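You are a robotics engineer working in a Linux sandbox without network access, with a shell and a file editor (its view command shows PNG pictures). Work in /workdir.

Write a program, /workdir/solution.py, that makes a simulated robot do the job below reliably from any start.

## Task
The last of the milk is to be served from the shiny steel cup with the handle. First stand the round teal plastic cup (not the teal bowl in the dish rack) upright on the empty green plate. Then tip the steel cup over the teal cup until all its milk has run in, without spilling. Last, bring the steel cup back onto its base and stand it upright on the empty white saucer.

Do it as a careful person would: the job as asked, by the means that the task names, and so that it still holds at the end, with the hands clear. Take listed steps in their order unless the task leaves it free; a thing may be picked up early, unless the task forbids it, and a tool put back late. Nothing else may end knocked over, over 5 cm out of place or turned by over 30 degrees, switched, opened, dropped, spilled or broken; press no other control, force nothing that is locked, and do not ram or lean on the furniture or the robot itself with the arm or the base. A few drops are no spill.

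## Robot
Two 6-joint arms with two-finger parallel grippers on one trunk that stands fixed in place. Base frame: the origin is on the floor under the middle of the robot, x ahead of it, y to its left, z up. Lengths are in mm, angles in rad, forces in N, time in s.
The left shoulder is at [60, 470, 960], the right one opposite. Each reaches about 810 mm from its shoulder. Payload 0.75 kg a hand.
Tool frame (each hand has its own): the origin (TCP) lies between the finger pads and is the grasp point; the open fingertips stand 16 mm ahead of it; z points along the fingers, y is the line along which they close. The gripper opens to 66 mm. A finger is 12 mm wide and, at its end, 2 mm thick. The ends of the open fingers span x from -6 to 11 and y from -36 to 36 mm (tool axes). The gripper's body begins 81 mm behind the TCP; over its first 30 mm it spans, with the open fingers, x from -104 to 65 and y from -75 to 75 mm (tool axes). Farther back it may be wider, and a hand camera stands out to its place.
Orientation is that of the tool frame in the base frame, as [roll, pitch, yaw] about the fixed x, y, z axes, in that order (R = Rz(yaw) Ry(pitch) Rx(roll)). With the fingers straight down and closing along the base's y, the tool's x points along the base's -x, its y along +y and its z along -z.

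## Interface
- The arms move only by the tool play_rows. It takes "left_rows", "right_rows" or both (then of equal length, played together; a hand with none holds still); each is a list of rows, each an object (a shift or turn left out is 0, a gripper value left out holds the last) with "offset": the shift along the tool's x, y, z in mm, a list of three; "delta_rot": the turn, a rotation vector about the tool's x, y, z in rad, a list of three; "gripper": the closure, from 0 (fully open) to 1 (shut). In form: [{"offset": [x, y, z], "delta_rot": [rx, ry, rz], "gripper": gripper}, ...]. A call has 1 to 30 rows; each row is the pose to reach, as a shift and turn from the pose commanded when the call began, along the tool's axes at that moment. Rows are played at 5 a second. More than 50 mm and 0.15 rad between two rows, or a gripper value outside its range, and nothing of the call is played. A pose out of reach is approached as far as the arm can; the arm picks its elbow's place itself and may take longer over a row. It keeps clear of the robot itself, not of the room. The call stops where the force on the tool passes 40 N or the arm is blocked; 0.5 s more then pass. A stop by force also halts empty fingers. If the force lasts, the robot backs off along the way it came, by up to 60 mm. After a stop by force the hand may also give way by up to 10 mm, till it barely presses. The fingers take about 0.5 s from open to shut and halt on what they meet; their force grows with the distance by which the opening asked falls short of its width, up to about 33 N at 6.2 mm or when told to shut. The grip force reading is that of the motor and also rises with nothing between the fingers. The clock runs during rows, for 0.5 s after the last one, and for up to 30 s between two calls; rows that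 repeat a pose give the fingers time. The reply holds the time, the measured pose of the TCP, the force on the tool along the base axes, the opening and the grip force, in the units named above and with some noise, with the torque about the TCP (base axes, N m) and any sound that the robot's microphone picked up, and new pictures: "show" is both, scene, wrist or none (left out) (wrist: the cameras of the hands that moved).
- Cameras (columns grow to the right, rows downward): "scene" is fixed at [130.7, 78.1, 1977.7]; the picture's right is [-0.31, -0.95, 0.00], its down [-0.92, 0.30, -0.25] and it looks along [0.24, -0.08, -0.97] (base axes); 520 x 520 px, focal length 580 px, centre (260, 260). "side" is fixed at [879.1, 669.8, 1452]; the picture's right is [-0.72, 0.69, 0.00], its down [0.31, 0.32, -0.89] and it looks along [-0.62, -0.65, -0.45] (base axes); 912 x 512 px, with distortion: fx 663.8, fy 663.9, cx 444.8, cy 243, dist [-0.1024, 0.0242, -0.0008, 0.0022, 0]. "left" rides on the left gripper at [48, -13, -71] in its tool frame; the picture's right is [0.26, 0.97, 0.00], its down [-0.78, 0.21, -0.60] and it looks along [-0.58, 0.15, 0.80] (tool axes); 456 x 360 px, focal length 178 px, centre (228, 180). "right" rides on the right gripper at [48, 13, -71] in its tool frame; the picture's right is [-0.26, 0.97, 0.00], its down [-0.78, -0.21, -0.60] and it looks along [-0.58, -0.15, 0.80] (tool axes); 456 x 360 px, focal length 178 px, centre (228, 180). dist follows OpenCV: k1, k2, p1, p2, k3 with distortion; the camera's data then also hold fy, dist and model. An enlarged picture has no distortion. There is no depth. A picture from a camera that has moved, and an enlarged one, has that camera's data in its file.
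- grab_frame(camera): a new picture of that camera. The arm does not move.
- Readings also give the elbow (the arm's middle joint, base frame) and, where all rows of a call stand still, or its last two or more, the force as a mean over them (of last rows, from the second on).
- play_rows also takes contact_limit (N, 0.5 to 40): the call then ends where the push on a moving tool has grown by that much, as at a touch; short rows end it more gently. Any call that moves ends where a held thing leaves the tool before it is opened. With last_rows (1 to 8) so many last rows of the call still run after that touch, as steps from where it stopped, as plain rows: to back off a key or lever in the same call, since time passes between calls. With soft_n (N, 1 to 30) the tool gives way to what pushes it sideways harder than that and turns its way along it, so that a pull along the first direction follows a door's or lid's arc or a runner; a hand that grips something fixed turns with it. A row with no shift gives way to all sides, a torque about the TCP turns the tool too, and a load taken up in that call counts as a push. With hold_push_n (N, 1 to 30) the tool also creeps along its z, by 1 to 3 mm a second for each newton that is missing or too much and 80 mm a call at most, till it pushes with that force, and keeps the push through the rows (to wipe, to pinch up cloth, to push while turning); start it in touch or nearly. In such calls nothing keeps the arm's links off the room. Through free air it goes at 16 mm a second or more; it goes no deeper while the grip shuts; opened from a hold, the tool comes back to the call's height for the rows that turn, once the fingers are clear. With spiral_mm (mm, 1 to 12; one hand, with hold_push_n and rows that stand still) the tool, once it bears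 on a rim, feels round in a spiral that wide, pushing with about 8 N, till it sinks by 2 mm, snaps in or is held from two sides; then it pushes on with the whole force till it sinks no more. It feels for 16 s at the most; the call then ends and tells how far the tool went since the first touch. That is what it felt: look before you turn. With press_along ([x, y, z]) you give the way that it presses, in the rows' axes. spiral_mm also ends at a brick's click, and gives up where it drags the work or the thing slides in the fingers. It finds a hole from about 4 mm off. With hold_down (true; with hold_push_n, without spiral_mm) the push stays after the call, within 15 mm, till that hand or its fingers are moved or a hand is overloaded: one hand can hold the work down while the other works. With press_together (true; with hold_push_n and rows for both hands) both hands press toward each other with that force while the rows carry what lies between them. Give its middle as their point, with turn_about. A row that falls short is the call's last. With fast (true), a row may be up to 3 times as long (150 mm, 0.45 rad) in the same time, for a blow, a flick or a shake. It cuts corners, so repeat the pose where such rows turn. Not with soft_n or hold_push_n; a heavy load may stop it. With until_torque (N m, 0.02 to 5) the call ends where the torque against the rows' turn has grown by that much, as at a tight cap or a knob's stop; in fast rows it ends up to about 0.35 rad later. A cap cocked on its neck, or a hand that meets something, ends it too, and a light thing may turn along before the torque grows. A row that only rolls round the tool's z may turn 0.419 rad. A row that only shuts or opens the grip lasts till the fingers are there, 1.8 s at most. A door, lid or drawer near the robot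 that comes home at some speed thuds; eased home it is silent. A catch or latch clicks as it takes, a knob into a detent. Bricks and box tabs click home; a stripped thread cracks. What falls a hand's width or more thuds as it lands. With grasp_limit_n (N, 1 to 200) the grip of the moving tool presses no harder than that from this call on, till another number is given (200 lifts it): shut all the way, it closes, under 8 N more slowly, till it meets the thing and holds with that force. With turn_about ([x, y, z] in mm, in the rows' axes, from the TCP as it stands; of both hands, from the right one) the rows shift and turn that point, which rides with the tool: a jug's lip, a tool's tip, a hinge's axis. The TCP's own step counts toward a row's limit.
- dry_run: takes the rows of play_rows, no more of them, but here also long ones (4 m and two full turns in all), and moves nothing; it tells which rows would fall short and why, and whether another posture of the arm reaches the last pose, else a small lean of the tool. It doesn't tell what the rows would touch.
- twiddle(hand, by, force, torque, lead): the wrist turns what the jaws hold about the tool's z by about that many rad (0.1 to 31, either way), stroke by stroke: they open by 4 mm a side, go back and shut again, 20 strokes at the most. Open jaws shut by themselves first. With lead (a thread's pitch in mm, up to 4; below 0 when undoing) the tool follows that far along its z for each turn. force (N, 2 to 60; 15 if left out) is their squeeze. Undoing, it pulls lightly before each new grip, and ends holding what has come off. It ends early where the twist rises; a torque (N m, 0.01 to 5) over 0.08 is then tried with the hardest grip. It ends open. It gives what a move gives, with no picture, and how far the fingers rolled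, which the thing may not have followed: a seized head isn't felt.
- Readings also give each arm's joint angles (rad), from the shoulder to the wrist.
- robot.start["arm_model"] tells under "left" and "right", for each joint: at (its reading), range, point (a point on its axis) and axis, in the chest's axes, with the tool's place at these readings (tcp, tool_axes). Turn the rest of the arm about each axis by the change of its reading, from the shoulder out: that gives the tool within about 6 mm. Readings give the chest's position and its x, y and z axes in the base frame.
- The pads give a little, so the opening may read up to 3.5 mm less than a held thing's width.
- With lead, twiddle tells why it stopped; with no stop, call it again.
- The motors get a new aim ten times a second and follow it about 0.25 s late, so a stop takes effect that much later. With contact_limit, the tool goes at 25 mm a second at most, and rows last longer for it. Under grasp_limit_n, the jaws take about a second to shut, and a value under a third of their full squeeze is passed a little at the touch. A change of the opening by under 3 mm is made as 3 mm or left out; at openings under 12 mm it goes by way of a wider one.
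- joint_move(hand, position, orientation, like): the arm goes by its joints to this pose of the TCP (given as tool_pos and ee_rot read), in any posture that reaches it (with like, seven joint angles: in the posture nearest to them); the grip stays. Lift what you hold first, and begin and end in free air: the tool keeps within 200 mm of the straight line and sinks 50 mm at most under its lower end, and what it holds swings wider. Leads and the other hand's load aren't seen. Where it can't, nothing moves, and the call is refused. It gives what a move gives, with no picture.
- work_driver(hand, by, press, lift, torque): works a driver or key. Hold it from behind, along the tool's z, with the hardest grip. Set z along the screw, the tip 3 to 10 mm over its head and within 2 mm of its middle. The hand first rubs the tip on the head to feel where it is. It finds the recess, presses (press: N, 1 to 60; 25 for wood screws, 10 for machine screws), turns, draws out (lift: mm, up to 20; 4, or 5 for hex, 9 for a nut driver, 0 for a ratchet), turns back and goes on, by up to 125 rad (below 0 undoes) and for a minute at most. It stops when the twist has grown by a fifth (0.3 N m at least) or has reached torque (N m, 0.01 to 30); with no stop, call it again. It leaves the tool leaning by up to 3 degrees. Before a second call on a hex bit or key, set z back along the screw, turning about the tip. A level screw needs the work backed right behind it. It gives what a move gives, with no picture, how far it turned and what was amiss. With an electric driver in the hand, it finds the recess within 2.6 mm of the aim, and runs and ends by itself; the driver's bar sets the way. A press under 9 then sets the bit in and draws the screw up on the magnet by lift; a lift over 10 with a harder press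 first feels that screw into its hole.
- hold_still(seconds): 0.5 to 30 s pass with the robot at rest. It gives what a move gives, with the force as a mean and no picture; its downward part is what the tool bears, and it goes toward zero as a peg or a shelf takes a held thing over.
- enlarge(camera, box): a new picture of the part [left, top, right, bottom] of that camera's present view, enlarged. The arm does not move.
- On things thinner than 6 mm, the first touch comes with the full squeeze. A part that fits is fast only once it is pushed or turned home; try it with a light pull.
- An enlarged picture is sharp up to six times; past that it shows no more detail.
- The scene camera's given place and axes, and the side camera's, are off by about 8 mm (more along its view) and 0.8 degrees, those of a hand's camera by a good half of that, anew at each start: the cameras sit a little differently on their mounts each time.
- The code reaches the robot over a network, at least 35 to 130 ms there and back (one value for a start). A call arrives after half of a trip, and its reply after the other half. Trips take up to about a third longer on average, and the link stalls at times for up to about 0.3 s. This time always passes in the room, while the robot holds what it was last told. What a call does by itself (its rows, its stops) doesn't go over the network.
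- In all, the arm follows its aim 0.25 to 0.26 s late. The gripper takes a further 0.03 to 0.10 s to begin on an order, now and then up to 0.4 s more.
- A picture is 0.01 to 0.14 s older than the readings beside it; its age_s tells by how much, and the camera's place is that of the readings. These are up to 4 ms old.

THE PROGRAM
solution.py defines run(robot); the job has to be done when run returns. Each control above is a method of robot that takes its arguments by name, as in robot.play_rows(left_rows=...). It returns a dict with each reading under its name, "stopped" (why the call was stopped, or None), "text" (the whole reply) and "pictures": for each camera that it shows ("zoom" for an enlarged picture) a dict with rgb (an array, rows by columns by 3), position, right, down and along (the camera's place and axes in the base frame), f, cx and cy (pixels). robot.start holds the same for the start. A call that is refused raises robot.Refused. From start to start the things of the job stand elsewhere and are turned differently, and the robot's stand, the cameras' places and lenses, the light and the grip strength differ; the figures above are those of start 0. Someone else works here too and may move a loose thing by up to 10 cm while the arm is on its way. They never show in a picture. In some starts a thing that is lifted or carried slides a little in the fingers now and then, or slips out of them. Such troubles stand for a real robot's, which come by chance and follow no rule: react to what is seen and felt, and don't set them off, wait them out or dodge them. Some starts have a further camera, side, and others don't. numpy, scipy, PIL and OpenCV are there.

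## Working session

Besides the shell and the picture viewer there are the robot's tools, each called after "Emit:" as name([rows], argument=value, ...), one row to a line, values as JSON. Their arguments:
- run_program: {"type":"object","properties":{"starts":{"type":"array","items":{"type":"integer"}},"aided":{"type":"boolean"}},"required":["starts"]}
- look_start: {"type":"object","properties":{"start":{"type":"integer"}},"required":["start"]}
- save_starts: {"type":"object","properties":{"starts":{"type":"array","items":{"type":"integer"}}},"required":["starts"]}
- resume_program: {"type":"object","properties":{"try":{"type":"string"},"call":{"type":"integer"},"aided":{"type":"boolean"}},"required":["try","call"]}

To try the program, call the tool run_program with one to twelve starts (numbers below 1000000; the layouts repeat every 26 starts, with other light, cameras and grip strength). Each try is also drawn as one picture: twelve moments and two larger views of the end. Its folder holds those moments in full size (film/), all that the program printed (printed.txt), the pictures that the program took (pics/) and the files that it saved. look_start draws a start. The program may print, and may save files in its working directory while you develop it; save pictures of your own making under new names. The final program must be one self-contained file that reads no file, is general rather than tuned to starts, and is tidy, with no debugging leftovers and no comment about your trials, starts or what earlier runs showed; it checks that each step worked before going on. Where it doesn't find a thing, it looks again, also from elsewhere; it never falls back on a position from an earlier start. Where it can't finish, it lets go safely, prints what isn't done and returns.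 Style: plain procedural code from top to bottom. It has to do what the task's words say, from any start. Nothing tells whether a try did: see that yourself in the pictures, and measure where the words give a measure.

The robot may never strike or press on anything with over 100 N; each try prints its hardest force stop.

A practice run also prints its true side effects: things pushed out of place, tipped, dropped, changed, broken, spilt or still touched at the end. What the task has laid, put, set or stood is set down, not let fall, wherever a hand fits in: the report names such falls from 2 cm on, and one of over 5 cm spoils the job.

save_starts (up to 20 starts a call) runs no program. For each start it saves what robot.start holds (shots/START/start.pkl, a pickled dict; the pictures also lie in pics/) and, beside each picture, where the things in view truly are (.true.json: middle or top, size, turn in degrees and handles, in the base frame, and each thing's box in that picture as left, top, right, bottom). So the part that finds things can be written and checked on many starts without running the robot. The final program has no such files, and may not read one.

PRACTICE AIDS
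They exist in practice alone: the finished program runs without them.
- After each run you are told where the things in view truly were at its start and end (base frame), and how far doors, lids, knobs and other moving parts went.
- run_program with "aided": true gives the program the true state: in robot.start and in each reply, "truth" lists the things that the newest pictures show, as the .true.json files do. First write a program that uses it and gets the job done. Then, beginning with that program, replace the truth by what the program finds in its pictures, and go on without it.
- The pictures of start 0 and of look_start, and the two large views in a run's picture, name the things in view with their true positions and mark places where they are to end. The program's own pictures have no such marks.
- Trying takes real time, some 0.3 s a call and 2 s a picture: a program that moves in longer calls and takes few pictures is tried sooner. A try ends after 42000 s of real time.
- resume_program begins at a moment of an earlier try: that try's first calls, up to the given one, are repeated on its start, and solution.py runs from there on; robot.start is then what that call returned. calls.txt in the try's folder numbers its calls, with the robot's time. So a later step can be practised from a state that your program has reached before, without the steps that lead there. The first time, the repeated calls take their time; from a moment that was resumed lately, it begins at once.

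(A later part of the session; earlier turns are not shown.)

```bash
cd /workdir; ls; ls dev; wc -l dev/*.py; cat dev/kin.py dev/mot.py
```

```text
dev
pics
runs
shots
solution.py
start0
view
dbg.py
e1.py
e2.py
e3.py
e4.py
exp.py
kin.py
lay.py
mot.py
reach.py
sheet.py
sides.py
t1.py
t2.py
t3.py
t4.py
t4m.py
vis.py
   26 dev/dbg.py
   21 dev/e1.py
   21 dev/e2.py
   24 dev/e3.py
   18 dev/e4.py
   60 dev/exp.py
   32 dev/kin.py
   17 dev/lay.py
   60 dev/mot.py
   13 dev/reach.py
   16 dev/sheet.py
   10 dev/sides.py
   14 dev/t1.py
   41 dev/t2.py
   15 dev/t3.py
   39 dev/t4.py
    1 dev/t4m.py
  201 dev/vis.py
  629 total
import numpy as np, cv2, pickle
from scipy.spatial.transform import Rotation

UP = np.array([0.0, 0.0, 1.0])
SHOULDER = {"left": np.array([60.0, 470.0, 960.0]), "right": np.array([60.0, -470.0, 960.0])}
UPPER, FORE, HAND, BEND = 305.94, 300.0, 200.0, 0.1974
TOOL = np.array([[0, 0, 1.0], [0, 1, 0], [-1, 0, 0]])
def rot(v): return Rotation.from_rotvec(v).as_matrix()
def rotvec(R): return Rotation.from_matrix(R).as_rotvec()
def rx(a): c,s=np.cos(a),np.sin(a); return np.array([[1,0,0],[0,c,-s],[0,s,c]])
def ry(a): c,s=np.cos(a),np.sin(a); return np.array([[c,0,s],[0,1,0],[-s,0,c]])
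def rz(a): c,s=np.cos(a),np.sin(a); return np.array([[c,-s,0],[s,c,0],[0,0,1]])
def unit(v): return np.asarray(v,float)/np.linalg.norm(v)
def fk(hand,q):
    B=rz(q[0]); a=q[1]+q[2]-np.pi/2
    w=SHOULDER[hand]+B@(UPPER*np.array([np.sin(q[1]+BEND),0,np.cos(q[1]+BEND)])+FORE*np.array([np.cos(a),0,-np.sin(a)]))
    R=B@ry(a)@rx(q[3])@ry(q[4])@rx(q[5])@TOOL
    return w+HAND*R[:,2],R
def ik(hand,p,R):
    w=p-HAND*R[:,2]-SHOULDER[hand]
    d=np.linalg.norm(w)
    if d>UPPER+FORE-1: return None
    q0=np.arctan2(w[1],w[0]); el=np.arctan2(w[2],np.hypot(w[0],w[1]))
    q1=np.pi/2-el-np.arccos((UPPER**2+d*d-FORE**2)/(2*UPPER*d))-BEND
    a=np.arccos((FORE**2+d*d-UPPER**2)/(2*FORE*d))-el
    M=(rz(q0)@ry(a)).T@R@TOOL.T
    return np.array([q0,q1,a+np.pi/2-q1,np.arctan2(M[1,0],-M[2,0]),np.arccos(np.clip(M[0,0],-1,1)),np.arctan2(M[0,1],M[0,2])])
def joints(r,hand):
    q=np.array(r[hand+'_joint angles'])[[0,1,3,4,5,6]]
    return q*np.array([-1,1,1,-1,1,-1]) if hand=='left' else q
def pose(r,hand): return np.array(r[hand+'_tool_pos']),Rotation.from_euler('xyz',r[hand+'_ee_rot']).as_matrix()
def aim(az,e,roll=0): return rz(az)@ry(e)@rx(roll)@TOOL
S={}
def init(robot):
    S['robot']=robot; S['r']=robot.start; S['cmd']={h:pose(robot.start,h) for h in ('left','right')}; S['log']=[]
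def follow(hand,poses,step=30,turn=0.1,grip=None,**kw):
    robot=S['robot']; pts=[]; p0,R0=S['cmd'][hand]
    for p1,R1 in poses:
        v=rotvec(R0.T@R1); n=max(1,int(np.ceil(max(np.linalg.norm(p1-p0)/step,np.linalg.norm(v)/turn))))
        pts+=[(p0+(p1-p0)*k/n,R0@rot(v*k/n)) for k in range(1,n+1)]; p0,R0=p1,R1
    while pts:
        part,pts=pts[:25],pts[25:]; p0,R0=S['cmd'][hand]
        rows=[{'offset':(R0.T@(p-p0)).tolist(),'delta_rot':rotvec(R0.T@R).tolist()} for p,R in part]
        if grip is not None:
            for r in rows: r['gripper']=grip
        r=S['r']=robot.play_rows(**{hand+'_rows':rows},**kw)
        S['cmd'][hand]=part[-1]
        if r['stopped']:
            print('STOP',r['text']); S['cmd'][hand]=pose(r,hand); break
    return r
def jgo(hand,p,R,**kw):
    q0=ik(hand,*S['cmd'][hand]); q1=ik(hand,p,R)
    return follow(hand,[fk(hand,q0+(q1-q0)*t) for t in np.linspace(0,1,13)[1:]],step=45,turn=0.14,**kw)
def report(hand,tag=''):
    p,R=pose(S['r'],hand); pc,Rc=S['cmd'][hand]; r=S['r']
    print(tag,'t',r['clock'],'p',p.round(1),'err',(p-pc).round(1),np.degrees(rotvec(R@Rc.T)).round(1),'q',joints(r,hand).round(2),'dq',np.degrees(joints(r,hand)-ik(hand,pc,Rc)).round(1),'F',r[hand+'_ft_force'],'open',r[hand+'_opening'],r[hand+'_grasp_force'])
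def settle(hand,p,R,n=2,**kw):
    for i in range(n):
        pm,Rm=pose(S['r'],hand); pc,Rc=S['cmd'][hand]
        follow(hand,[(pc+p-pm,R@Rm.T@Rc)],**kw)
        pm,Rm=pose(S['r'],hand); print('   settle',(pm-p).round(1),np.degrees(rotvec(Rm@R.T)).round(1))
def truth(name,r=None):
    for t in (r or S['robot'].start)['truth']:
        if t['name']==name: return t
def potof(t):
    a=np.radians(t['yaw']+180); h=np.array([np.cos(a),np.sin(a),0]); c=np.array(t['centre'])-18*h; c[2]=t['foot_top_z'][0]
    return c,h,a
def proj(p,X):
    d=np.atleast_2d(X)-p['position']; z=d@p['along']; x,y=d@p['right']/z,d@p['down']/z
    if 'dist' in p:
        r2=x*x+y*y; k=1+p['dist'][0]*r2+p['dist'][1]*r2*r2; x=x*k; y=y*k
    return np.stack([p['cx']+p['f']*x,p['cy']+p['f']*y],-1),z
def keep(tag,r,cam):
    S['log'].append(dict(tag=tag,cam=cam,pic=list(r['pictures'].values())[0],read={k:v for k,v in S['r'].items() if k not in('pictures','truth','arm_model')},truth=r.get('truth')))
    pickle.dump(S['log'],open('log.pkl','wb'))
def grab(cam,tag=''):
    r=S['robot'].grab_frame(camera=cam); keep(tag,r,cam); return r['pictures'][cam]
def zoom(cam,box,tag=''):
    r=S['robot'].enlarge(camera=cam,box=[int(b) for b in box]); keep(tag,r,cam); return r['pictures']['zoom']
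def peek(cam,X,size,tag=''):
    p=S['robot'].start['pictures'][cam]; (uv,),(z,)=proj(p,X); h=p['f']/z*size
    H,W=p['rgb'].shape[:2]
    return zoom(cam,[max(0,uv[0]-h),max(0,uv[1]-h),min(W,uv[0]+h),min(H,uv[1]+h)],tag)
def wristcam(hand):
    p0,R0=pose(S['robot'].start,hand); pic=S['robot'].start['pictures'][hand]; p,R=pose(S['r'],hand); M=R@R0.T
    return dict(pic,position=p+M@(pic['position']-p0),right=M@pic['right'],down=M@pic['down'],along=M@pic['along'])
def wpeek(hand,X,size,tag=''):
    p=wristcam(hand); (uv,),(z,)=proj(p,X); h=p['f']/z*size
    return zoom(hand,[max(0,uv[0]-h),max(0,uv[1]-h),min(456,uv[0]+h),min(360,uv[1]+h)],tag)
def goto(hand,p,R,n=1,**kw):
    pm,Rm=pose(S['r'],hand); pc,Rc=S['cmd'][hand]
    follow(hand,[(pc+p-pm,R@Rm.T@Rc)],**kw); settle(hand,p,R,n)
```

```bash
cd /workdir; cat dev/vis.py dev/exp.py dev/e4.py
```

```text
COUNTER = 900.0
# outline: (radius, height) of the outer wall; rings: (radius, height, +1 if the paint is stronger inside)
SHAPES = {
    "cup": {"outline": [(23.5, 0), (43.5, 24), (48.8, 51)], "rings": [(46.0, 51, 1)], "oval": 1.026, "paint": (-0.7, 0, 0), "sign": 1},
    "plate": {"outline": [(60, 9), (90, 21), (89.5, 23)], "rings": [], "oval": 1.0, "paint": (-0.5, 1, -0.5), "sign": 1},
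    "saucer": {"outline": [(45, 9), (70, 21), (69.5, 23)], "rings": [(65.2, 22.5, -1), (63.0, 22, 1)], "oval": 1.0, "paint": (0.5, 0.5, 0), "sign": 1},
    "pot": {"outline": [(37, 0), (42, 39), (30, 85)], "rings": [(30, 85, 1), (28.3, 85, -1)], "oval": 1.0, "paint": (0.33, 0.34, 0.33), "sign": 0},
}
HANDLE = np.array([[31, 0, 79], [74.5, 0, 72.5], [70, 0, 35], [39, 0, 23]], float)
BAR = 4.2

def project(pic, X):
    d = X - pic["position"]
    z = np.maximum(d @ pic["along"], 1.0)
    x, y = d @ pic["right"] / z, d @ pic["down"] / z
    if "dist" in pic:
        r2 = np.minimum(x * x + y * y, 1.5)
        k = 1 + pic["dist"][0] * r2 + pic["dist"][1] * r2 * r2
        x, y = x * k, y * k
    return np.stack([pic["cx"] + pic["f"] * x, pic["cy"] + pic["f"] * y], -1)

def circle(r, z, oval=1.0, n=72):
    a = np.arange(n) * 2 * np.pi / n
    return np.stack([r * oval * np.cos(a), r / oval * np.sin(a), np.full(n, float(z))], 1)

def spaced(line, flat, n):
    s = np.r_[0, np.cumsum(np.linalg.norm(np.diff(flat, axis=0), axis=1))]
    t = np.linspace(0, s[-1], n + 1)
    P = np.stack([np.interp(t, s, line[:, i]) for i in range(3)], 1)
    return P[:-1], P[1:]

def contours(kind, place, pic, handle=True):
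    """Edges of a thing as the camera sees it, in the thing's own axes: (starts, ends, sign, name)."""
    shape, (c, R) = SHAPES[kind], place
    eye = R.T @ (pic["position"] - c)
    flat = lambda X: project(pic, c + X @ R.T)
    body = np.vstack([circle(r, z, shape["oval"]) for r, z in shape["outline"]])
    uv = flat(body)
    order = cv2.convexHull(uv.astype(np.float32), returnPoints=False).ravel()
    order = np.r_[order, order[0]]
    gap = np.linalg.norm(np.diff(uv[order], axis=0), axis=1).sum() / 120
    out = [(*spaced(body[order], uv[order], 120), shape["sign"], "outline")]
    for r, z, sign in shape["rings"]:
        if eye[2] > z + 8:
            ring = circle(r, z, shape["oval"])[::-1]
            ring = np.vstack([ring, ring[:1]])
            out.append((*spaced(ring, flat(ring), 72), sign, "ring"))
    if kind == "pot" and handle:
        hull = uv[order].astype(np.float32)
        for a, b in zip(HANDLE[:-1], HANDLE[1:]):
            side = BAR * unit(np.cross(b - a, a - eye))
            n = int(np.linalg.norm(flat(a) - flat(b)) / gap)
            for s in (side, -side):
                P = a + s + np.linspace(0.1, 0.9, n + 2)[:, None] * (b - a)
                behind = np.array([hidden(x, eye) for x in P[:-1]])
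                if (~behind).sum() > 2:
                    out.append((P[:-1][~behind], P[1:][~behind], 0, "handle"))
    return out

def hidden(x, eye):
    X = x + np.arange(3, 140, 4)[:, None] * unit(eye - x)
    r, z = np.array(SHAPES["pot"]["outline"]).T
    return np.any(np.hypot(X[:, 0], X[:, 1]) < np.interp(X[:, 2], z, r, left=0, right=0))

def channel(kind, pic):
    rgb = np.log(pic["rgb"].astype(np.float32) + 20)
    return rgb @ np.float32(SHAPES[kind]["paint"])

def sample(img, uv):
    m = uv.reshape(-1, uv.shape[-2], 2).astype(np.float32)
    out = cv2.remap(img, m[..., 0], m[..., 1], cv2.INTER_LINEAR, borderMode=cv2.BORDER_REPLICATE)
    return out.reshape(uv.shape[:-1] + img.shape[2:])

def edge_offsets(img, a, b, sign, reach, usable):
    """For each piece a-b of a line: its normal, how far along it the picture's edge lies, and how strong that is."""
    t = b - a
    n = np.stack([t[:, 1], -t[:, 0]], 1) / np.maximum(np.linalg.norm(t, axis=1), 1e-6)[:, None]
    s = np.arange(-np.ceil(reach) - 1, np.ceil(reach) + 1.1, 0.5)
    prof = sum(sample(img, (a + k * t)[:, None] + s[:, None] * n[:, None]) for k in (0.17, 0.5, 0.83)) / 3
    ok = usable((a + b) / 2)
    grad = (prof[:, :-2] - prof[:, 2:]) * ok[:, None]
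    grad = cv2.blur(grad.astype(np.float32), (1, 5))
    s = s[1:-1]
    g = np.maximum(grad * sign, 0) if sign else np.abs(grad)
    peak = np.zeros_like(g)
    peak[:, 1:-1] = g[:, 1:-1] * ((g[:, 1:-1] >= g[:, :-2]) & (g[:, 1:-1] > g[:, 2:]))
    k = np.clip(np.argmax(peak * np.exp(-(s / reach) ** 2), 1), 1, len(s) - 2)
    i = np.arange(len(a))
    l, m, r = g[i, k - 1], g[i, k], g[i, k + 1]
    off = s[k] + 0.25 * np.clip((r - l) / np.maximum(2 * m - l - r, 1e-6), -1, 1)
    return n, off, peak[i, k] * ok

def refine(kind, place, pic, spread, reaches=(4, 3, 2, 1.5, 1.2, 1.2), handle=True, dbg=None):
    """Fits the thing's edges to the picture; spread is the trust in x, y, z (mm) and its three turns (rad)."""
    img = cv2.GaussianBlur(channel(kind, pic), (0, 0), 0.7)
    H, W = img.shape
    mask = pic.get("mask", np.ones((H, W), np.float32))
    usable = lambda uv: (uv.min(1) > 3) & (uv[:, 0] < W - 4) & (uv[:, 1] < H - 4) & (sample(mask, uv[None])[0] > 0.5)
    pivot = np.array([0, 0, SHAPES[kind]["outline"][-1][1]], float)
    top, R = place[0] + place[1] @ pivot, place[1]
    scale = pic["f"] / np.dot(top - pic["position"], pic["along"])
    x = np.zeros(6)
    def placed(x):
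        Rx = rot(x[3:]) @ R
        return top + x[:3] - Rx @ pivot, Rx
    for reach in reaches:
        px = max(reach * scale, 1.5)
        c, Rx = placed(x)
        P, N, D, G, K = [], [], [], [], []
        for a, b, sign, name in contours(kind, (c, Rx), pic, handle):
            n, off, g = edge_offsets(img, project(pic, c + a @ Rx.T), project(pic, c + b @ Rx.T), sign, px, usable)
            P.append((a + b) / 2), N.append(n), D.append(off), G.append(g), K.extend([name] * len(g))
        P, N, D, G = map(np.concatenate, (P, N, D, G))
        uv = project(pic, c + P @ Rx.T)
        J = np.empty((len(P), 6))
        for i, h in enumerate((0.1, 0.1, 0.1, 0.002, 0.002, 0.002)):
            ci, Ri = placed(x + h * np.eye(6)[i])
            J[:, i] = ((project(pic, ci + P @ Ri.T) - uv) * N).sum(1) / h
        dx = np.zeros(6)
        for _ in range(4):
            w = G / (G + 0.04) / (1 + ((D - J @ dx) / (0.35 * px)) ** 2) ** 2 / (0.9 * max(scale, 1)) ** 2
            prior = 1 / np.square(spread)
            dx = np.linalg.solve(J.T @ (w[:, None] * J) + np.diag(prior), J.T @ (w * D) - prior * x)
        x += dx
    res = D - J @ dx
    good = (np.abs(res) < max(0.5 * scale, 0.6)) & (G > 0.02)
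    if dbg is not None: dbg.update(uv=uv, N=N, res=res / scale, good=good, K=np.array(K), P=P, G=G, seen=usable(uv), scale=scale)
    return placed(x), good.sum() / max(usable(uv).sum(), 0.5 * len(uv))

def slopes(kind, pic, blur):
    """The picture's edge directions, as vectors of length 1 where an edge is clear."""
    img = cv2.GaussianBlur(channel(kind, pic), (0, 0), blur)
    g = np.dstack([cv2.Sobel(img, cv2.CV_32F, 1, 0), cv2.Sobel(img, cv2.CV_32F, 0, 1)]) * (blur / 8)
    g /= np.sqrt((g * g).sum(2, keepdims=True) + SHAPES[kind].get("faint", 0.012) ** 2)
    if "mask" in pic:
        g *= pic["mask"][..., None]
    g[:2], g[-2:], g[:, :2], g[:, -2:] = 0, 0, 0, 0
    return g

def edge_model(kind, place, pic, handle, every=1, only=None):
    parts = [p for p in contours(kind, place, pic, handle) if only in (None, p[3])]
    if not parts:
        return np.zeros((0, 3)), np.zeros((0, 2)), np.zeros(0)
    a, b = (place[0] + np.vstack([p[i] for p in parts])[::every] @ place[1].T for i in (0, 1))
    sign = np.concatenate([np.full(len(p[0]), p[2]) for p in parts])[::every]
    t = project(pic, b) - project(pic, a)
    return (a + b) / 2, np.stack([-t[:, 1], t[:, 0]], 1) / np.maximum(np.linalg.norm(t, axis=1), 1e-6)[:, None], sign

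def agreement(field, uv, inward, sign):
    g = sample(field, uv)
    along = g[..., 0] * inward[:, 0] + g[..., 1] * inward[:, 1]
    across = g[..., 0] * inward[:, 1] - g[..., 1] * inward[:, 0]
    return np.where(sign == 0, along ** 2 - across ** 2, sign * along * np.abs(along))

def search(kind, pic, R, lo, hi, heights=(0,), count=4, handle=False):
    """The likeliest places of an upright thing between the corners lo and hi of the counter."""
    found, fields = [], {}
    H, W = pic["rgb"].shape[:2]
    tile = np.clip(np.linalg.norm(pic["position"] - np.r_[(lo + hi) / 2, COUNTER]) / 5, 60, 160)
    xs, ys = (np.linspace(lo[i], hi[i], int(np.ceil((hi[i] - lo[i]) / tile)) + 1) for i in (0, 1))
    for x0, x1 in zip(xs[:-1], xs[1:]):
        for y0, y1 in zip(ys[:-1], ys[1:]):
            mid = np.array([(x0 + x1) / 2, (y0 + y1) / 2, COUNTER])
            depth = np.dot(mid + 30 * UP - pic["position"], pic["along"])
            if depth < 80 or np.any(np.abs(project(pic, mid + 30 * UP) - (W / 2, H / 2)) > np.array([W, H]) / 2 + 0.7 * tile * pic["f"] / depth):
                continue
            scale = pic["f"] / depth
            blur = max(0.7, round(2 * np.log2(1.1 * scale)) / 2 and 2 ** (round(2 * np.log2(1.1 * scale)) / 2) or 1.0)
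            if blur not in fields:
                fields[blur] = slopes(kind, pic, blur)
            step = max(2.0, 1.1 / scale)
            P, N, sign = edge_model(kind, (mid, R), pic, handle, 2)
            for z in heights:
                D = np.stack(np.meshgrid(np.arange(x0, x1, step), np.arange(y0, y1, step), [COUNTER + z]), -1).reshape(-1, 3)
                score = agreement(fields[blur], project(pic, (D - mid)[:, None] + P), N, sign).mean(1)
                for _ in range(2):
                    i = np.argmax(score)
                    found.append((score[i], D[i]))
                    score[np.linalg.norm(D - D[i], axis=1) < 15] = -1
    best = []
    for s, c in sorted(found, key=lambda f: -f[0]):
        if len(best) < count and all(np.linalg.norm(c - b[1]) > 12 for b in best):
            best.append((s, c))
    return best

MOUNT = {"left": (np.array([48.0, -12.9, -71.1]), np.array([[0.2588, 0.9659, 0.0], [-0.7754, 0.2078, -0.5963], [-0.5760, 0.1543, 0.8028]])),
         "right": (np.array([48.0, 12.9, -71.1]), np.array([[-0.2588, 0.9659, 0.0], [-0.7754, -0.2078, -0.5963], [-0.5760, -0.1543, 0.8028]]))}
FINGER = np.array([[8, 0, 16], [-3, 0, 16], [8, 2, 16], [-3, 2, 16], [19, 6, -43], [19, 25, -43], [-28, 25, -56], [-28, 7, -56], [26, 7, -56], [26, 27, -56]], float)

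def handle_turn(pic, place):
    """The turn about the pot's axis at which its handle fits the picture best, and how clearly."""
    scale = pic["f"] / np.dot(place[0] + 50 * UP - pic["position"], pic["along"])
    field = slopes("pot", pic, max(0.7, 0.7 * scale))
    turns = np.radians(np.arange(0, 360, 2.0))
    score = np.zeros(len(turns))
    for i, a in enumerate(turns):
        P, N, sign = edge_model("pot", (place[0], place[1] @ rz(a)), pic, True, only="handle")
        if len(P):
            score[i] = agreement(field, project(pic, P)[None], N, sign).sum() / np.sqrt(len(P) + 20)
    i = np.argmax(score)
    return turns[i], score[i], score[np.cos(turns - turns[i]) < np.cos(0.35)].max()
def intool(pic,read,hand):
    p,R=pose(read,hand); return dict(pic,position=R.T@(pic['position']-p),right=R.T@pic['right'],down=R.T@pic['down'],along=R.T@pic['along'])
def ray(pic,uv): return unit(pic['along']+(uv[0]-pic['cx'])/pic['f']*pic['right']+(uv[1]-pic['cy'])/pic['f']*pic['down'])
def tips(pic,opening):
    g=cv2.GaussianBlur(pic['rgb'].max(2).astype(np.float32),(0,0),0.7); out=[]
    for s in (-1,1):
        inside=project(pic,np.array([8,s*(opening/2+4.5),-6.0])); tip=project(pic,np.array([11,s*(opening/2+1),16.0]))
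        d=unit(project(pic,np.array([12,s*(opening/2+0.5),16.0]))-tip)
        k=pic['f']/100
        Y,X=np.indices(g.shape); near=np.hypot(X-tip[0],Y-tip[1])<22*k
        lo,hi=np.percentile(g[near],[4,70]); m=((g<lo+0.35*(hi-lo))&near).astype(np.uint8)
        m=cv2.morphologyEx(m,cv2.MORPH_OPEN,np.ones((3,3),np.uint8))
        n,lab,st,_=cv2.connectedComponentsWithStats(m); P=np.argwhere(lab==1+np.argmax(st[1:,4]))[:,::-1]
        t=P@d; out.append(P[t>t.max()-1.0].mean(0))
    return out
def calib(pic,read,hand):
    t=intool(pic,read,hand); o=read[hand+'_opening']; A=np.zeros((3,3)); b=np.zeros(3)
    for s,uv in zip((-1,1),tips(t,o)):
        r=ray(t,uv); M=np.eye(3)-np.outer(r,r); A+=M; b+=M@np.array([7.7,s*(o/2+0.45),16.2])
    return np.linalg.solve(A,b)-t['position']
def fixpic(e,off):
    p,R=pose(e['read'],e['cam']); pic=dict(e['pic']); pic['position']=pic['position']+R@off
    m=np.ones(pic['rgb'].shape[:2],np.float32); o=e['read'][e['cam']+'_opening']
    for s in (-1,1):
        uv=project(pic,p+((FINGER+[0,o/2,0])*[1,s,1])@R.T)
        hull=cv2.convexHull(uv.astype(np.int32)); cv2.fillConvexPoly(m,hull,0); cv2.polylines(m,[hull],True,0,int(pic['f']/40)+1)
    pic['mask']=m
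    return pic

import builtins
OUT=open('out.txt','w',buffering=1)
def print(*a): builtins.print(*a,file=OUT)
def calibrate(hand):
    sg=1 if hand=='left' else -1
    jgo(hand,np.array([420,sg*330,1070.0]),aim(-sg*0.4,np.radians(85)))
    zoom(hand,[114,90,342,270],'fing'); e=S['log'][-1]; S['off'+hand]=calib(e['pic'],e['read'],hand); print('mount',S['off'+hand].round(1))
def nowtruth(name='milk pot'):
    for cam in ('side','scene'):
        t=truth(name,S['robot'].grab_frame(camera=cam))
        if t: return t
def measure(hand,kind,place):
    wpeek(hand,place[0]+55*UP,105,kind); pic=fixpic(S['log'][-1],S['off'+hand]); c,R=place
    res=[refine(kind,(x,R),pic,[30,30,30,.06,.06,.1],reaches=(5,4,3,2,1.5,1.2,1.2)) for s,x in search(kind,pic,R,c[:2]-35,c[:2]+35,heights=(-20,-10,0,10,20),count=4,handle=True)]
    q,g=max(res,key=lambda r:r[1]); print('  fit',round(g,2),(q[0]-c).round(1),np.degrees(rotvec(q[1]@R.T)).round(1))
    return q
def frame(z,y):
    z=unit(z); y=unit(y-z*np.dot(y,z)); return np.stack([np.cross(y,z),y,z],1)
def natural(R): return R if R[2,0]<0 else R@rz(np.pi)
def take(hand,gp,gR,opening):
    c,h,a=potof(nowtruth()); place=(c,rz(a))
    g,R=c+place[1]@gp,place[1]@gR
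    jgo(hand,g-70*R[:,2]+90*UP,R,grip=0); goto(hand,g-70*R[:,2]+40*UP,R,0)
    q=measure(hand,'pot',place); g,R=q[0]+q[1]@gp,q[1]@gR
    goto(hand,g-50*R[:,2],R,1,step=10)
    q=measure(hand,'pot',q); g,R=q[0]+q[1]@gp,q[1]@gR
    follow(hand,[S['cmd'][hand]]*2,grip=1-opening/66)
    goto(hand,g-12*R[:,2],R,0,step=8); goto(hand,g,R,1,step=4); report(hand,'at')
    peek('side',g,90,'at')
    follow(hand,[S['cmd'][hand]]*5,grip=1); report(hand,'shut'); print(nowtruth())
    return q
def test(hand,name,gp,gR,opening):
    print('=====',name)
    take(hand,gp,gR,opening)
    pc,Rc=S['cmd'][hand]; p0,R0=pose(S['r'],hand)
    follow(hand,[(pc+70*UP,Rc)],step=8); report(hand,'lift'); print(nowtruth())
    S['robot'].hold_still(seconds=5); print(nowtruth()); peek('side',p0+40*UP,110,name); grab(hand,name)
    follow(hand,[(pc,Rc)],step=8); report(hand,'down')
    follow(hand,[S['cmd'][hand]]*4,grip=1-opening/66); print(nowtruth())
    follow(hand,[(pc-50*R0[:,2]+15*UP,Rc),(pc-70*R0[:,2]+100*UP,Rc)],step=12)
def run(robot):
    init(robot); rad=np.radians; bar=np.array([72.2,0,54])
    calibrate('left')
    R=aim(np.pi,rad(35)); test('left','G1',bar-R@[2,0,4],R,40)
    R=aim(np.pi,rad(78)); test('left','G2',bar-R@[2,0,2],R,40)
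    R=aim(np.pi,rad(60)); test('left','G5',np.array([50,0,76])-R@[2,0,4],R,40)
    jgo('left',np.array([300,470,1160.0]),aim(0,rad(90)))
    calibrate('right')
    R=natural(frame([0,-np.cos(rad(38)),-np.sin(rad(38))],np.array([1,0,-0.12]))); test('right','G3',bar-R@[1,0,2],R,22)
```

View /workdir/start0/pics/000_side.png

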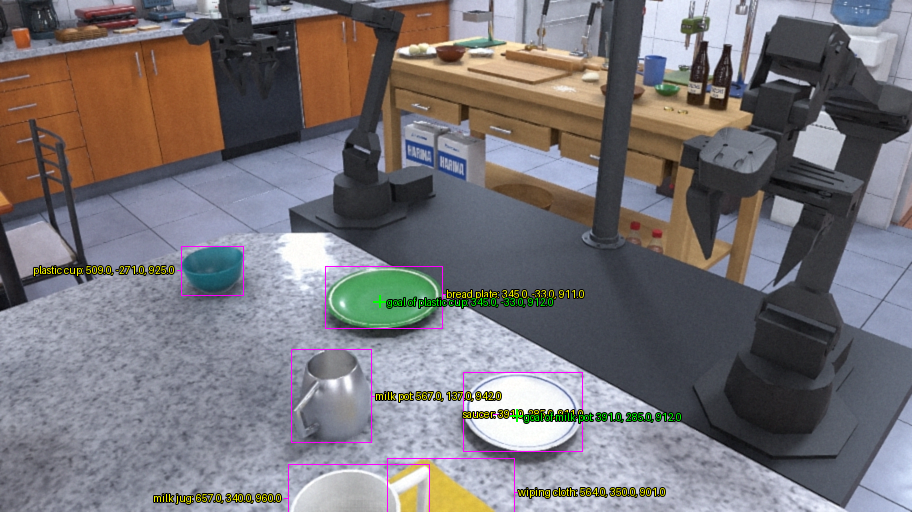

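```bash
cd /workdir; cat dev/reach.py dev/lay.py dev/sheet.py dev/dbg.py; OMP_NUM_THREADS=1 python3 dev/reach.py; ls runs; cat runs/008_start10/out.txt | head -60
```

```text
import json,pickle,numpy as np
for i in range(26):
    t=json.load(open(f'shots/{i}/pics/000_scene.true.json'))
    d={th['name']:th for th in t['things']}
    p=d['milk pot']; a=np.radians(p['yaw']+180); h=np.array([np.cos(a),np.sin(a)])
    c=np.array(p['centre'][:2])-18*h
    o=f'{i:2d} pot {c.round()} h {np.degrees(np.arctan2(h[1],h[0])):5.0f}'
    for nm,sh in (('L',np.array([60,470])),('R',np.array([60,-470]))):
        v=sh-c; D=np.linalg.norm(v); phi=np.degrees(np.arctan2(v[0]*h[1]-v[1]*h[0],v@h))
        dist=lambda n:np.linalg.norm(np.array(d[n]['centre'][:2])-sh)
        o+=f" | {nm} D {D:4.0f} phi {phi:5.0f} cup {dist('plastic cup'):4.0f} plate {dist('bread plate'):4.0f} sau {dist('saucer'):4.0f}"
    o+=f" | cup-pot {np.linalg.norm(c-d['plastic cup']['centre'][:2]):.0f}"
    print(o)
import json,pickle,numpy as np,cv2
ims=[]
for i in range(40):
    t=json.load(open(f'shots/{i}/pics/000_scene.true.json'))
    s=pickle.load(open(f'shots/{i}/start.pkl','rb'))
    d={}
    for th in t['things']: d.setdefault(th['name'],th)
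    o=f"{i:2d} "
    for n in ['plastic cup','bread plate','milk pot','saucer']:
        th=d.get(n)
        o+=f" | {n[:6]} {[int(x) for x in th['centre']]} {[int(x) for x in th['size']]} y{int(th['yaw'])}" if th else ' | none'
    print(o, list(s['pictures']))
    print('      ',[(th['name'],[int(x) for x in th['centre']]) for th in t['things'] if th['name'] not in ['plastic cup','bread plate','milk pot','saucer']])
    print('      ', s['pictures']['scene']['position'], s['pictures']['scene']['f'], s['left_tool_pos'], s['right_tool_pos'], s['chest position'])
    ims.append(cv2.putText(s['pictures']['scene']['rgb'][:,:,::-1].copy(),str(i),(10,500),0,1,(0,0,255),2))
for k in range(0,36,12):
    cv2.imwrite(f'view/scenes{k}.png',np.vstack([np.hstack(ims[k+4*r:k+4*r+4]) for r in range(3)]))
import sys,pickle,cv2,numpy as np,glob
def sheet(ims,out,w=456,h=360,cols=4,labels=None):
    T=[]
    for i,im in enumerate(ims):
        s=min(w/im.shape[1],h/im.shape[0]); r=cv2.resize(im,None,fx=s,fy=s,interpolation=cv2.INTER_AREA if s<1 else cv2.INTER_CUBIC)[:h,:w]
        t=np.zeros((h,w,3),np.uint8); t[:r.shape[0],:r.shape[1]]=r
        if labels: cv2.putText(t,str(labels[i]),(4,16),0,0.55,(0,0,255),2)
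        T.append(t)
    while len(T)%cols: T.append(np.zeros((h,w,3),np.uint8))
    cv2.imwrite(out,np.vstack([np.hstack(T[i:i+cols]) for i in range(0,len(T),cols)]))
if __name__=='__main__':
    L=pickle.load(open(glob.glob(f'runs/{sys.argv[1]}_*/log.pkl')[0],'rb'))
    cols=int(sys.argv[2]) if len(sys.argv)>2 else 4
    idx=eval(sys.argv[3]) if len(sys.argv)>3 else range(len(L))
    w=int(sys.argv[4]) if len(sys.argv)>4 else 456
    sheet([L[i]['pic']['rgb'][:,:,::-1] for i in idx],'view/a.png',w=w,h=int(w*360/456),cols=cols,labels=[f"{i} {L[i]['cam']} {L[i]['tag']}" for i in idx])
import sys,glob,json
sys.path.insert(0,'dev')
from sheet import sheet
NAMES={'cup':'plastic cup','plate':'bread plate','saucer':'saucer','pot':'milk pot'}
def true_place(kind,things):
    t=[t for t in things if t['name']==NAMES[kind]][0]
    if kind=='pot':
        a=np.radians(t['yaw']+180); c=np.array(t['centre'])-18*np.array([np.cos(a),np.sin(a),0])
    else: a=np.radians(t['yaw']); c=np.array(t['centre'],float)
    c[2]=t['foot_top_z'][0]
    return c,rz(a)
def overlay(pic,kind,place,k=2,d=None,crop=True,handle=True):
    im=cv2.resize(pic['rgb'][:,:,::-1],None,fx=k,fy=k,interpolation=cv2.INTER_CUBIC); U=[]
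    for a,b,s,n in contours(kind,place,pic,handle):
        uv=project(pic,place[0]+(a+b)/2@place[1].T); U.append(uv)
    U=np.vstack(U)
    for i,u in enumerate((U+0.5)*k-0.5):
        col=(0,0,255) if d is None or len(d['good'])!=len(U) or not d['good'][i] else (0,255,0)
        cv2.circle(im,(int(u[0]*16),int(u[1]*16)),16,col,-1,cv2.LINE_AA,4)
    if crop:
        lo=np.maximum((U.min(0)-12)*k,0).astype(int); hi=np.maximum(((U.max(0)+12)*k).astype(int),lo+10); cr=im[lo[1]:hi[1],lo[0]:hi[0]]
        if cr.size: im=cr
    return im
def loadpic(path):
    p={k:(np.array(v) if isinstance(v,list) else v) for k,v in json.load(open(path+'.json')).items()}; p['rgb']=cv2.imread(path+'.png')[:,:,::-1].copy(); return p
def things_of(i): return json.load(open(f'shots/{i%26}/pics/000_scene.true.json'))['things']
 0 pot [550. 131.] h    21 | L D  596 phi  -124 cup  866 plate  578 sau  379 | R D  775 phi   150 cup  491 plate  522 sau  824 | cup-pot 404
 1 pot [566.  72.] h   -13 | L D  644 phi  -155 cup  757 plate  643 sau  369 | R D  742 phi   120 cup  664 plate  490 sau  815 | cup-pot 144
 2 pot [566.  80.] h   -27 | L D  639 phi  -169 cup  798 plate  731 sau  417 | R D  747 phi   106 cup  663 plate  487 sau  685 | cup-pot 191
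 3 pot [ 615. -173.] h   119 | L D  849 phi   -12 cup  998 plate  845 sau  538 | R D  629 phi   -89 cup  621 plate  328 sau  636 | cup-pot 159
 4 pot [585. -29.] h  -158 | L D  724 phi    66 cup  930 plate  816 sau  477 | R D  685 phi   -18 cup  584 plate  370 sau  718 | cup-pot 250
 5 pot [651. 115.] h   -89 | L D  689 phi   122 cup  898 plate  566 sau  434 | R D  831 phi    46 cup  579 plate  594 sau  842 | cup-pot 369
 6 pot [519. 174.] h    89 | L D  546 phi   -58 cup  738 plate  570 sau  381 | R D  791 phi  -146 cup  716 plate  533 sau  713 | cup-pot 213
 7 pot [ 589. -163.] h    53 | L D  825 phi   -77 cup  982 plate  812 sau  485 | R D  612 phi  -157 cup  612 plate  357 sau  622 | cup-pot 162
 8 pot [ 613. -132.] h    36 | L D  817 phi   -97 cup 1004 plate  819 sau  510 | R D  649 phi  -175 cup  640 plate  353 sau  663 | cup-pot 199
 9 pot [ 615. -203.] h   165 | L D  872 phi    35 cup 1046 plate  786 sau  500 | R D  616 phi   -41 cup  621 plate  351 sau  585 | cup-pot 184
10 pot [469.  23.] h   150 | L D  606 phi    18 cup  905 plate  727 sau  368 | R D  640 phi   -80 cup  602 plate  405 sau  728 | cup-pot 305
11 pot [625.  29.] h  -124 | L D  717 phi    94 cup  906 plate  614 sau  399 | R D  754 phi    15 cup  542 plate  490 sau  725 | cup-pot 314
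12 pot [496. 109.] h   -18 | L D  566 phi  -158 cup  812 plate  625 sau  410 | R D  724 phi   109 cup  632 plate  487 sau  661 | cup-pot 267
13 pot [658. 184.] h   -15 | L D  663 phi  -169 cup  754 plate  570 sau  433 | R D  886 phi   117 cup  502 plate  606 sau  790 | cup-pot 403
14 pot [539.  66.] h    67 | L D  626 phi   -73 cup  761 plate  561 sau  317 | R D  719 phi  -161 cup  588 plate  544 sau  842 | cup-pot 190
15 pot [551. 118.] h   177 | L D  604 phi    33 cup  786 plate  601 sau  351 | R D  766 phi   -53 cup  675 plate  498 sau  754 | cup-pot 214
16 pot [ 606. -136.] h   -13 | L D  816 phi  -145 cup 1032 plate  857 sau  500 | R D  640 phi   136 cup  576 plate  335 sau  593 | cup-pot 255
17 pot [610. -15.] h   174 | L D  733 phi    35 cup  855 plate  738 sau  395 | R D  714 phi   -46 cup  625 plate  387 sau  694 | cup-pot 166
18 pot [621. 142.] h  -139 | L D  650 phi    71 cup  885 plate  621 sau  355 | R D  830 phi    -7 cup  587 plate  508 sau  824 | cup-pot 377
19 pot [570.  44.] h   -27 | L D  664 phi  -167 cup  917 plate  759 sau  431 | R D  724 phi   108 cup  617 plate  372 sau  729 | cup-pot 296
20 pot [546.  45.] h    65 | L D  646 phi   -74 cup  828 plate  723 sau  443 | R D  708 phi  -162 cup  582 plate  397 sau  647 | cup-pot 231
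21 pot [545. -63.] h    37 | L D  720 phi   -95 cup  861 plate  800 sau  383 | R D  633 phi   177 cup  566 plate  343 sau  718 | cup-pot 163
22 pot [586. 109.] h    53 | L D  638 phi   -93 cup  833 plate  689 sau  430 | R D  782 phi  -175 cup  676 plate  527 sau  659 | cup-pot 241
23 pot [605.  43.] h   179 | L D  693 phi    37 cup  889 plate  691 sau  391 | R D  748 phi   -44 cup  597 plate  477 sau  746 | cup-pot 274
24 pot [568. 184.] h    19 | L D  583 phi  -132 cup  729 plate  615 sau  353 | R D  828 phi   147 cup  699 plate  530 sau  741 | cup-pot 209
25 pot [531.  45.] h   -30 | L D  635 phi  -168 cup  886 plate  786 sau  402 | R D  698 phi   102 cup  654 plate  380 sau  746 | cup-pot 264
003_start7
004_start10
005_start10
006_start10
007_start0
007_start12
007_start17
007_start2
007_start24
007_start9
008_start10
mount [-2.   6.5  1.9]
===== G1
  fit 0.56 [14.  14.8 -4.3] [ 3.8 -0.1 -0.4]
   settle [ 0.5 -0.4  0.1] [-0.  -0.1 -0.3]
  fit 0.57 [ 1.  -5.   4.3] [-1.9 -1.5  1.3]
   settle [ 0.6 -0.6 -0.7] [-0.1 -0.1 -0. ]
at t 14.9 p [417.7  66.4 956.7] err [-1.2  2.5 -4.5] [ 1.  -0.2  0.2] q [-1.    0.27  1.87  1.36  0.43 -1.6 ] dq [-0.2  0.3  0.3  0.2  0.7  0.2] F [-7.0, 6.7, 2.3] open 40.0 0.0
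shut t 16.7 p [418.2  65.9 957.2] err [-0.7  2.  -4. ] [0.9 0.1 0.1] q [-1.    0.27  1.87  1.35  0.43 -1.59] dq [-0.2  0.4  0.1 -0.5  0.6  0.9] F [-8.1, 10.5, 0.7] open 9.4 32.1
{'name': 'milk pot', 'centre': [453.0, 32.0, 943.0], 'size': [120.0, 84.0, 85.0], 'yaw': -31.0, 'tilt': 0, 'foot_top_z': [900.0, 985.0]}
lift t 19.1 p [ 419.1   64.7 1001. ] err [  0.2   0.8 -30.2] [3.  1.8 0.3] q [-1.    0.22  1.76  0.96  0.52 -1.17] dq [-0.   2.8  0.6  0.3  0.4 -0.4] F [2.0, -0.9, -11.3] open 9.5 32.1
{'name': 'milk pot', 'centre': [447.0, 36.0, 964.0], 'size': [120.0, 84.0, 85.0], 'yaw': -31.0, 'tilt': 30, 'foot_top_z': [897.0, 1031.0]}
{'name': 'milk pot', 'centre': [446.0, 37.0, 965.0], 'size': [120.0, 84.0, 85.0], 'yaw': -30.0, 'tilt': 34, 'foot_top_z': [896.0, 1035.0]}
down t 27.2 p [419.8  62.9 962.1] err [ 0.9 -1.   0.9] [ 0.3 -0.3  0.1] q [-1.    0.27  1.86  1.35  0.43 -1.59] dq [-0.2  0.4 -0.6 -0.5  0.6  0.8] F [-0.7, -2.6, 5.1] open 9.5 31.5
{'name': 'milk pot', 'centre': [453.0, 29.0, 942.0], 'size': [120.0, 84.0, 85.0], 'yaw': -30.0, 'tilt': 0, 'foot_top_z': [900.0, 985.0]}
===== G2
  fit 0.7 [ 4.9  5.5 -1.3] [ 1.4  0.5 -1.3]
   settle [ 0.8  1.1 -0.1] [-0.5 -0.1  0.1]
  fit 0.57 [-2.5  2.7 -5.2] [ 0.9 -0.1 -0.4]
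   settle [-0.2  0.7 -1.9] [ 0.2  0.  -0.1]
at t 44.9 p [411.1  63.7 949.7] err [ 1.1  1.5 -2.1] [ 0.8 -0.2 -0.1] q [-0.89  0.55  1.15  0.1   1.28 -0.35] dq [-0.   0.4 -0.2  0.7  0.2  0.1] F [-10.1, 12.9, -2.6] open 40.0 0.1
shut t 46.7 p [410.7  63.8 949.3] err [ 0.7  1.6 -2.5] [ 0.7 -0.1 -0.2] q [-0.89  0.55  1.15  0.09  1.28 -0.35] dq [-0.   0.4 -0.2  0.6  0.3  0.1] F [-3.0, 3.4, 2.8] open 9.4 31.6
{'name': 'milk pot', 'centre': [453.0, 30.0, 942.0], 'size': [120.0, 84.0, 85.0], 'yaw': -31.0, 'tilt': 0, 'foot_top_z': [900.0, 985.0]}
lift t 49.1 p [ 410.8   63.2 1011. ] err [  0.8   1.  -10.8] [1.3 0.4 0.1] q [-0.89  0.56  0.93  0.09  1.51 -0.34] dq [-0.   1.1  0.3  0.5  0.  -0. ] F [-13.9, 16.3, -12.3] open 9.6 31.6
{'name': 'milk pot', 'centre': [444.0, 35.0, 968.0], 'size': [120.0, 84.0, 85.0], 'yaw': -31.0, 'tilt': 43, 'foot_top_z': [896.0, 1040.0]}
{'name': 'milk pot', 'centre': [444.0, 35.0, 968.0], 'size': [120.0, 84.0, 85.0], 'yaw': -31.0, 'tilt': 45, 'foot_top_z': [896.0, 1040.0]}
down t 57.2 p [409.4  62.7 953.5] err [-0.6  0.5  1.7] [ 0.5 -0.1 -0.1] q [-0.89  0.55  1.14  0.09  1.29 -0.35] dq [-0.1  0.2 -0.6  0.4  0.9  0. ] F [1.2, -2.0, 6.9] open 9.5 32.2
{'name': 'milk pot', 'centre': [452.0, 30.0, 942.0], 'size': [120.0, 84.0, 85.0], 'yaw': -29.0, 'tilt': 0, 'foot_top_z': [900.0, 985.0]}
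===== G5
```

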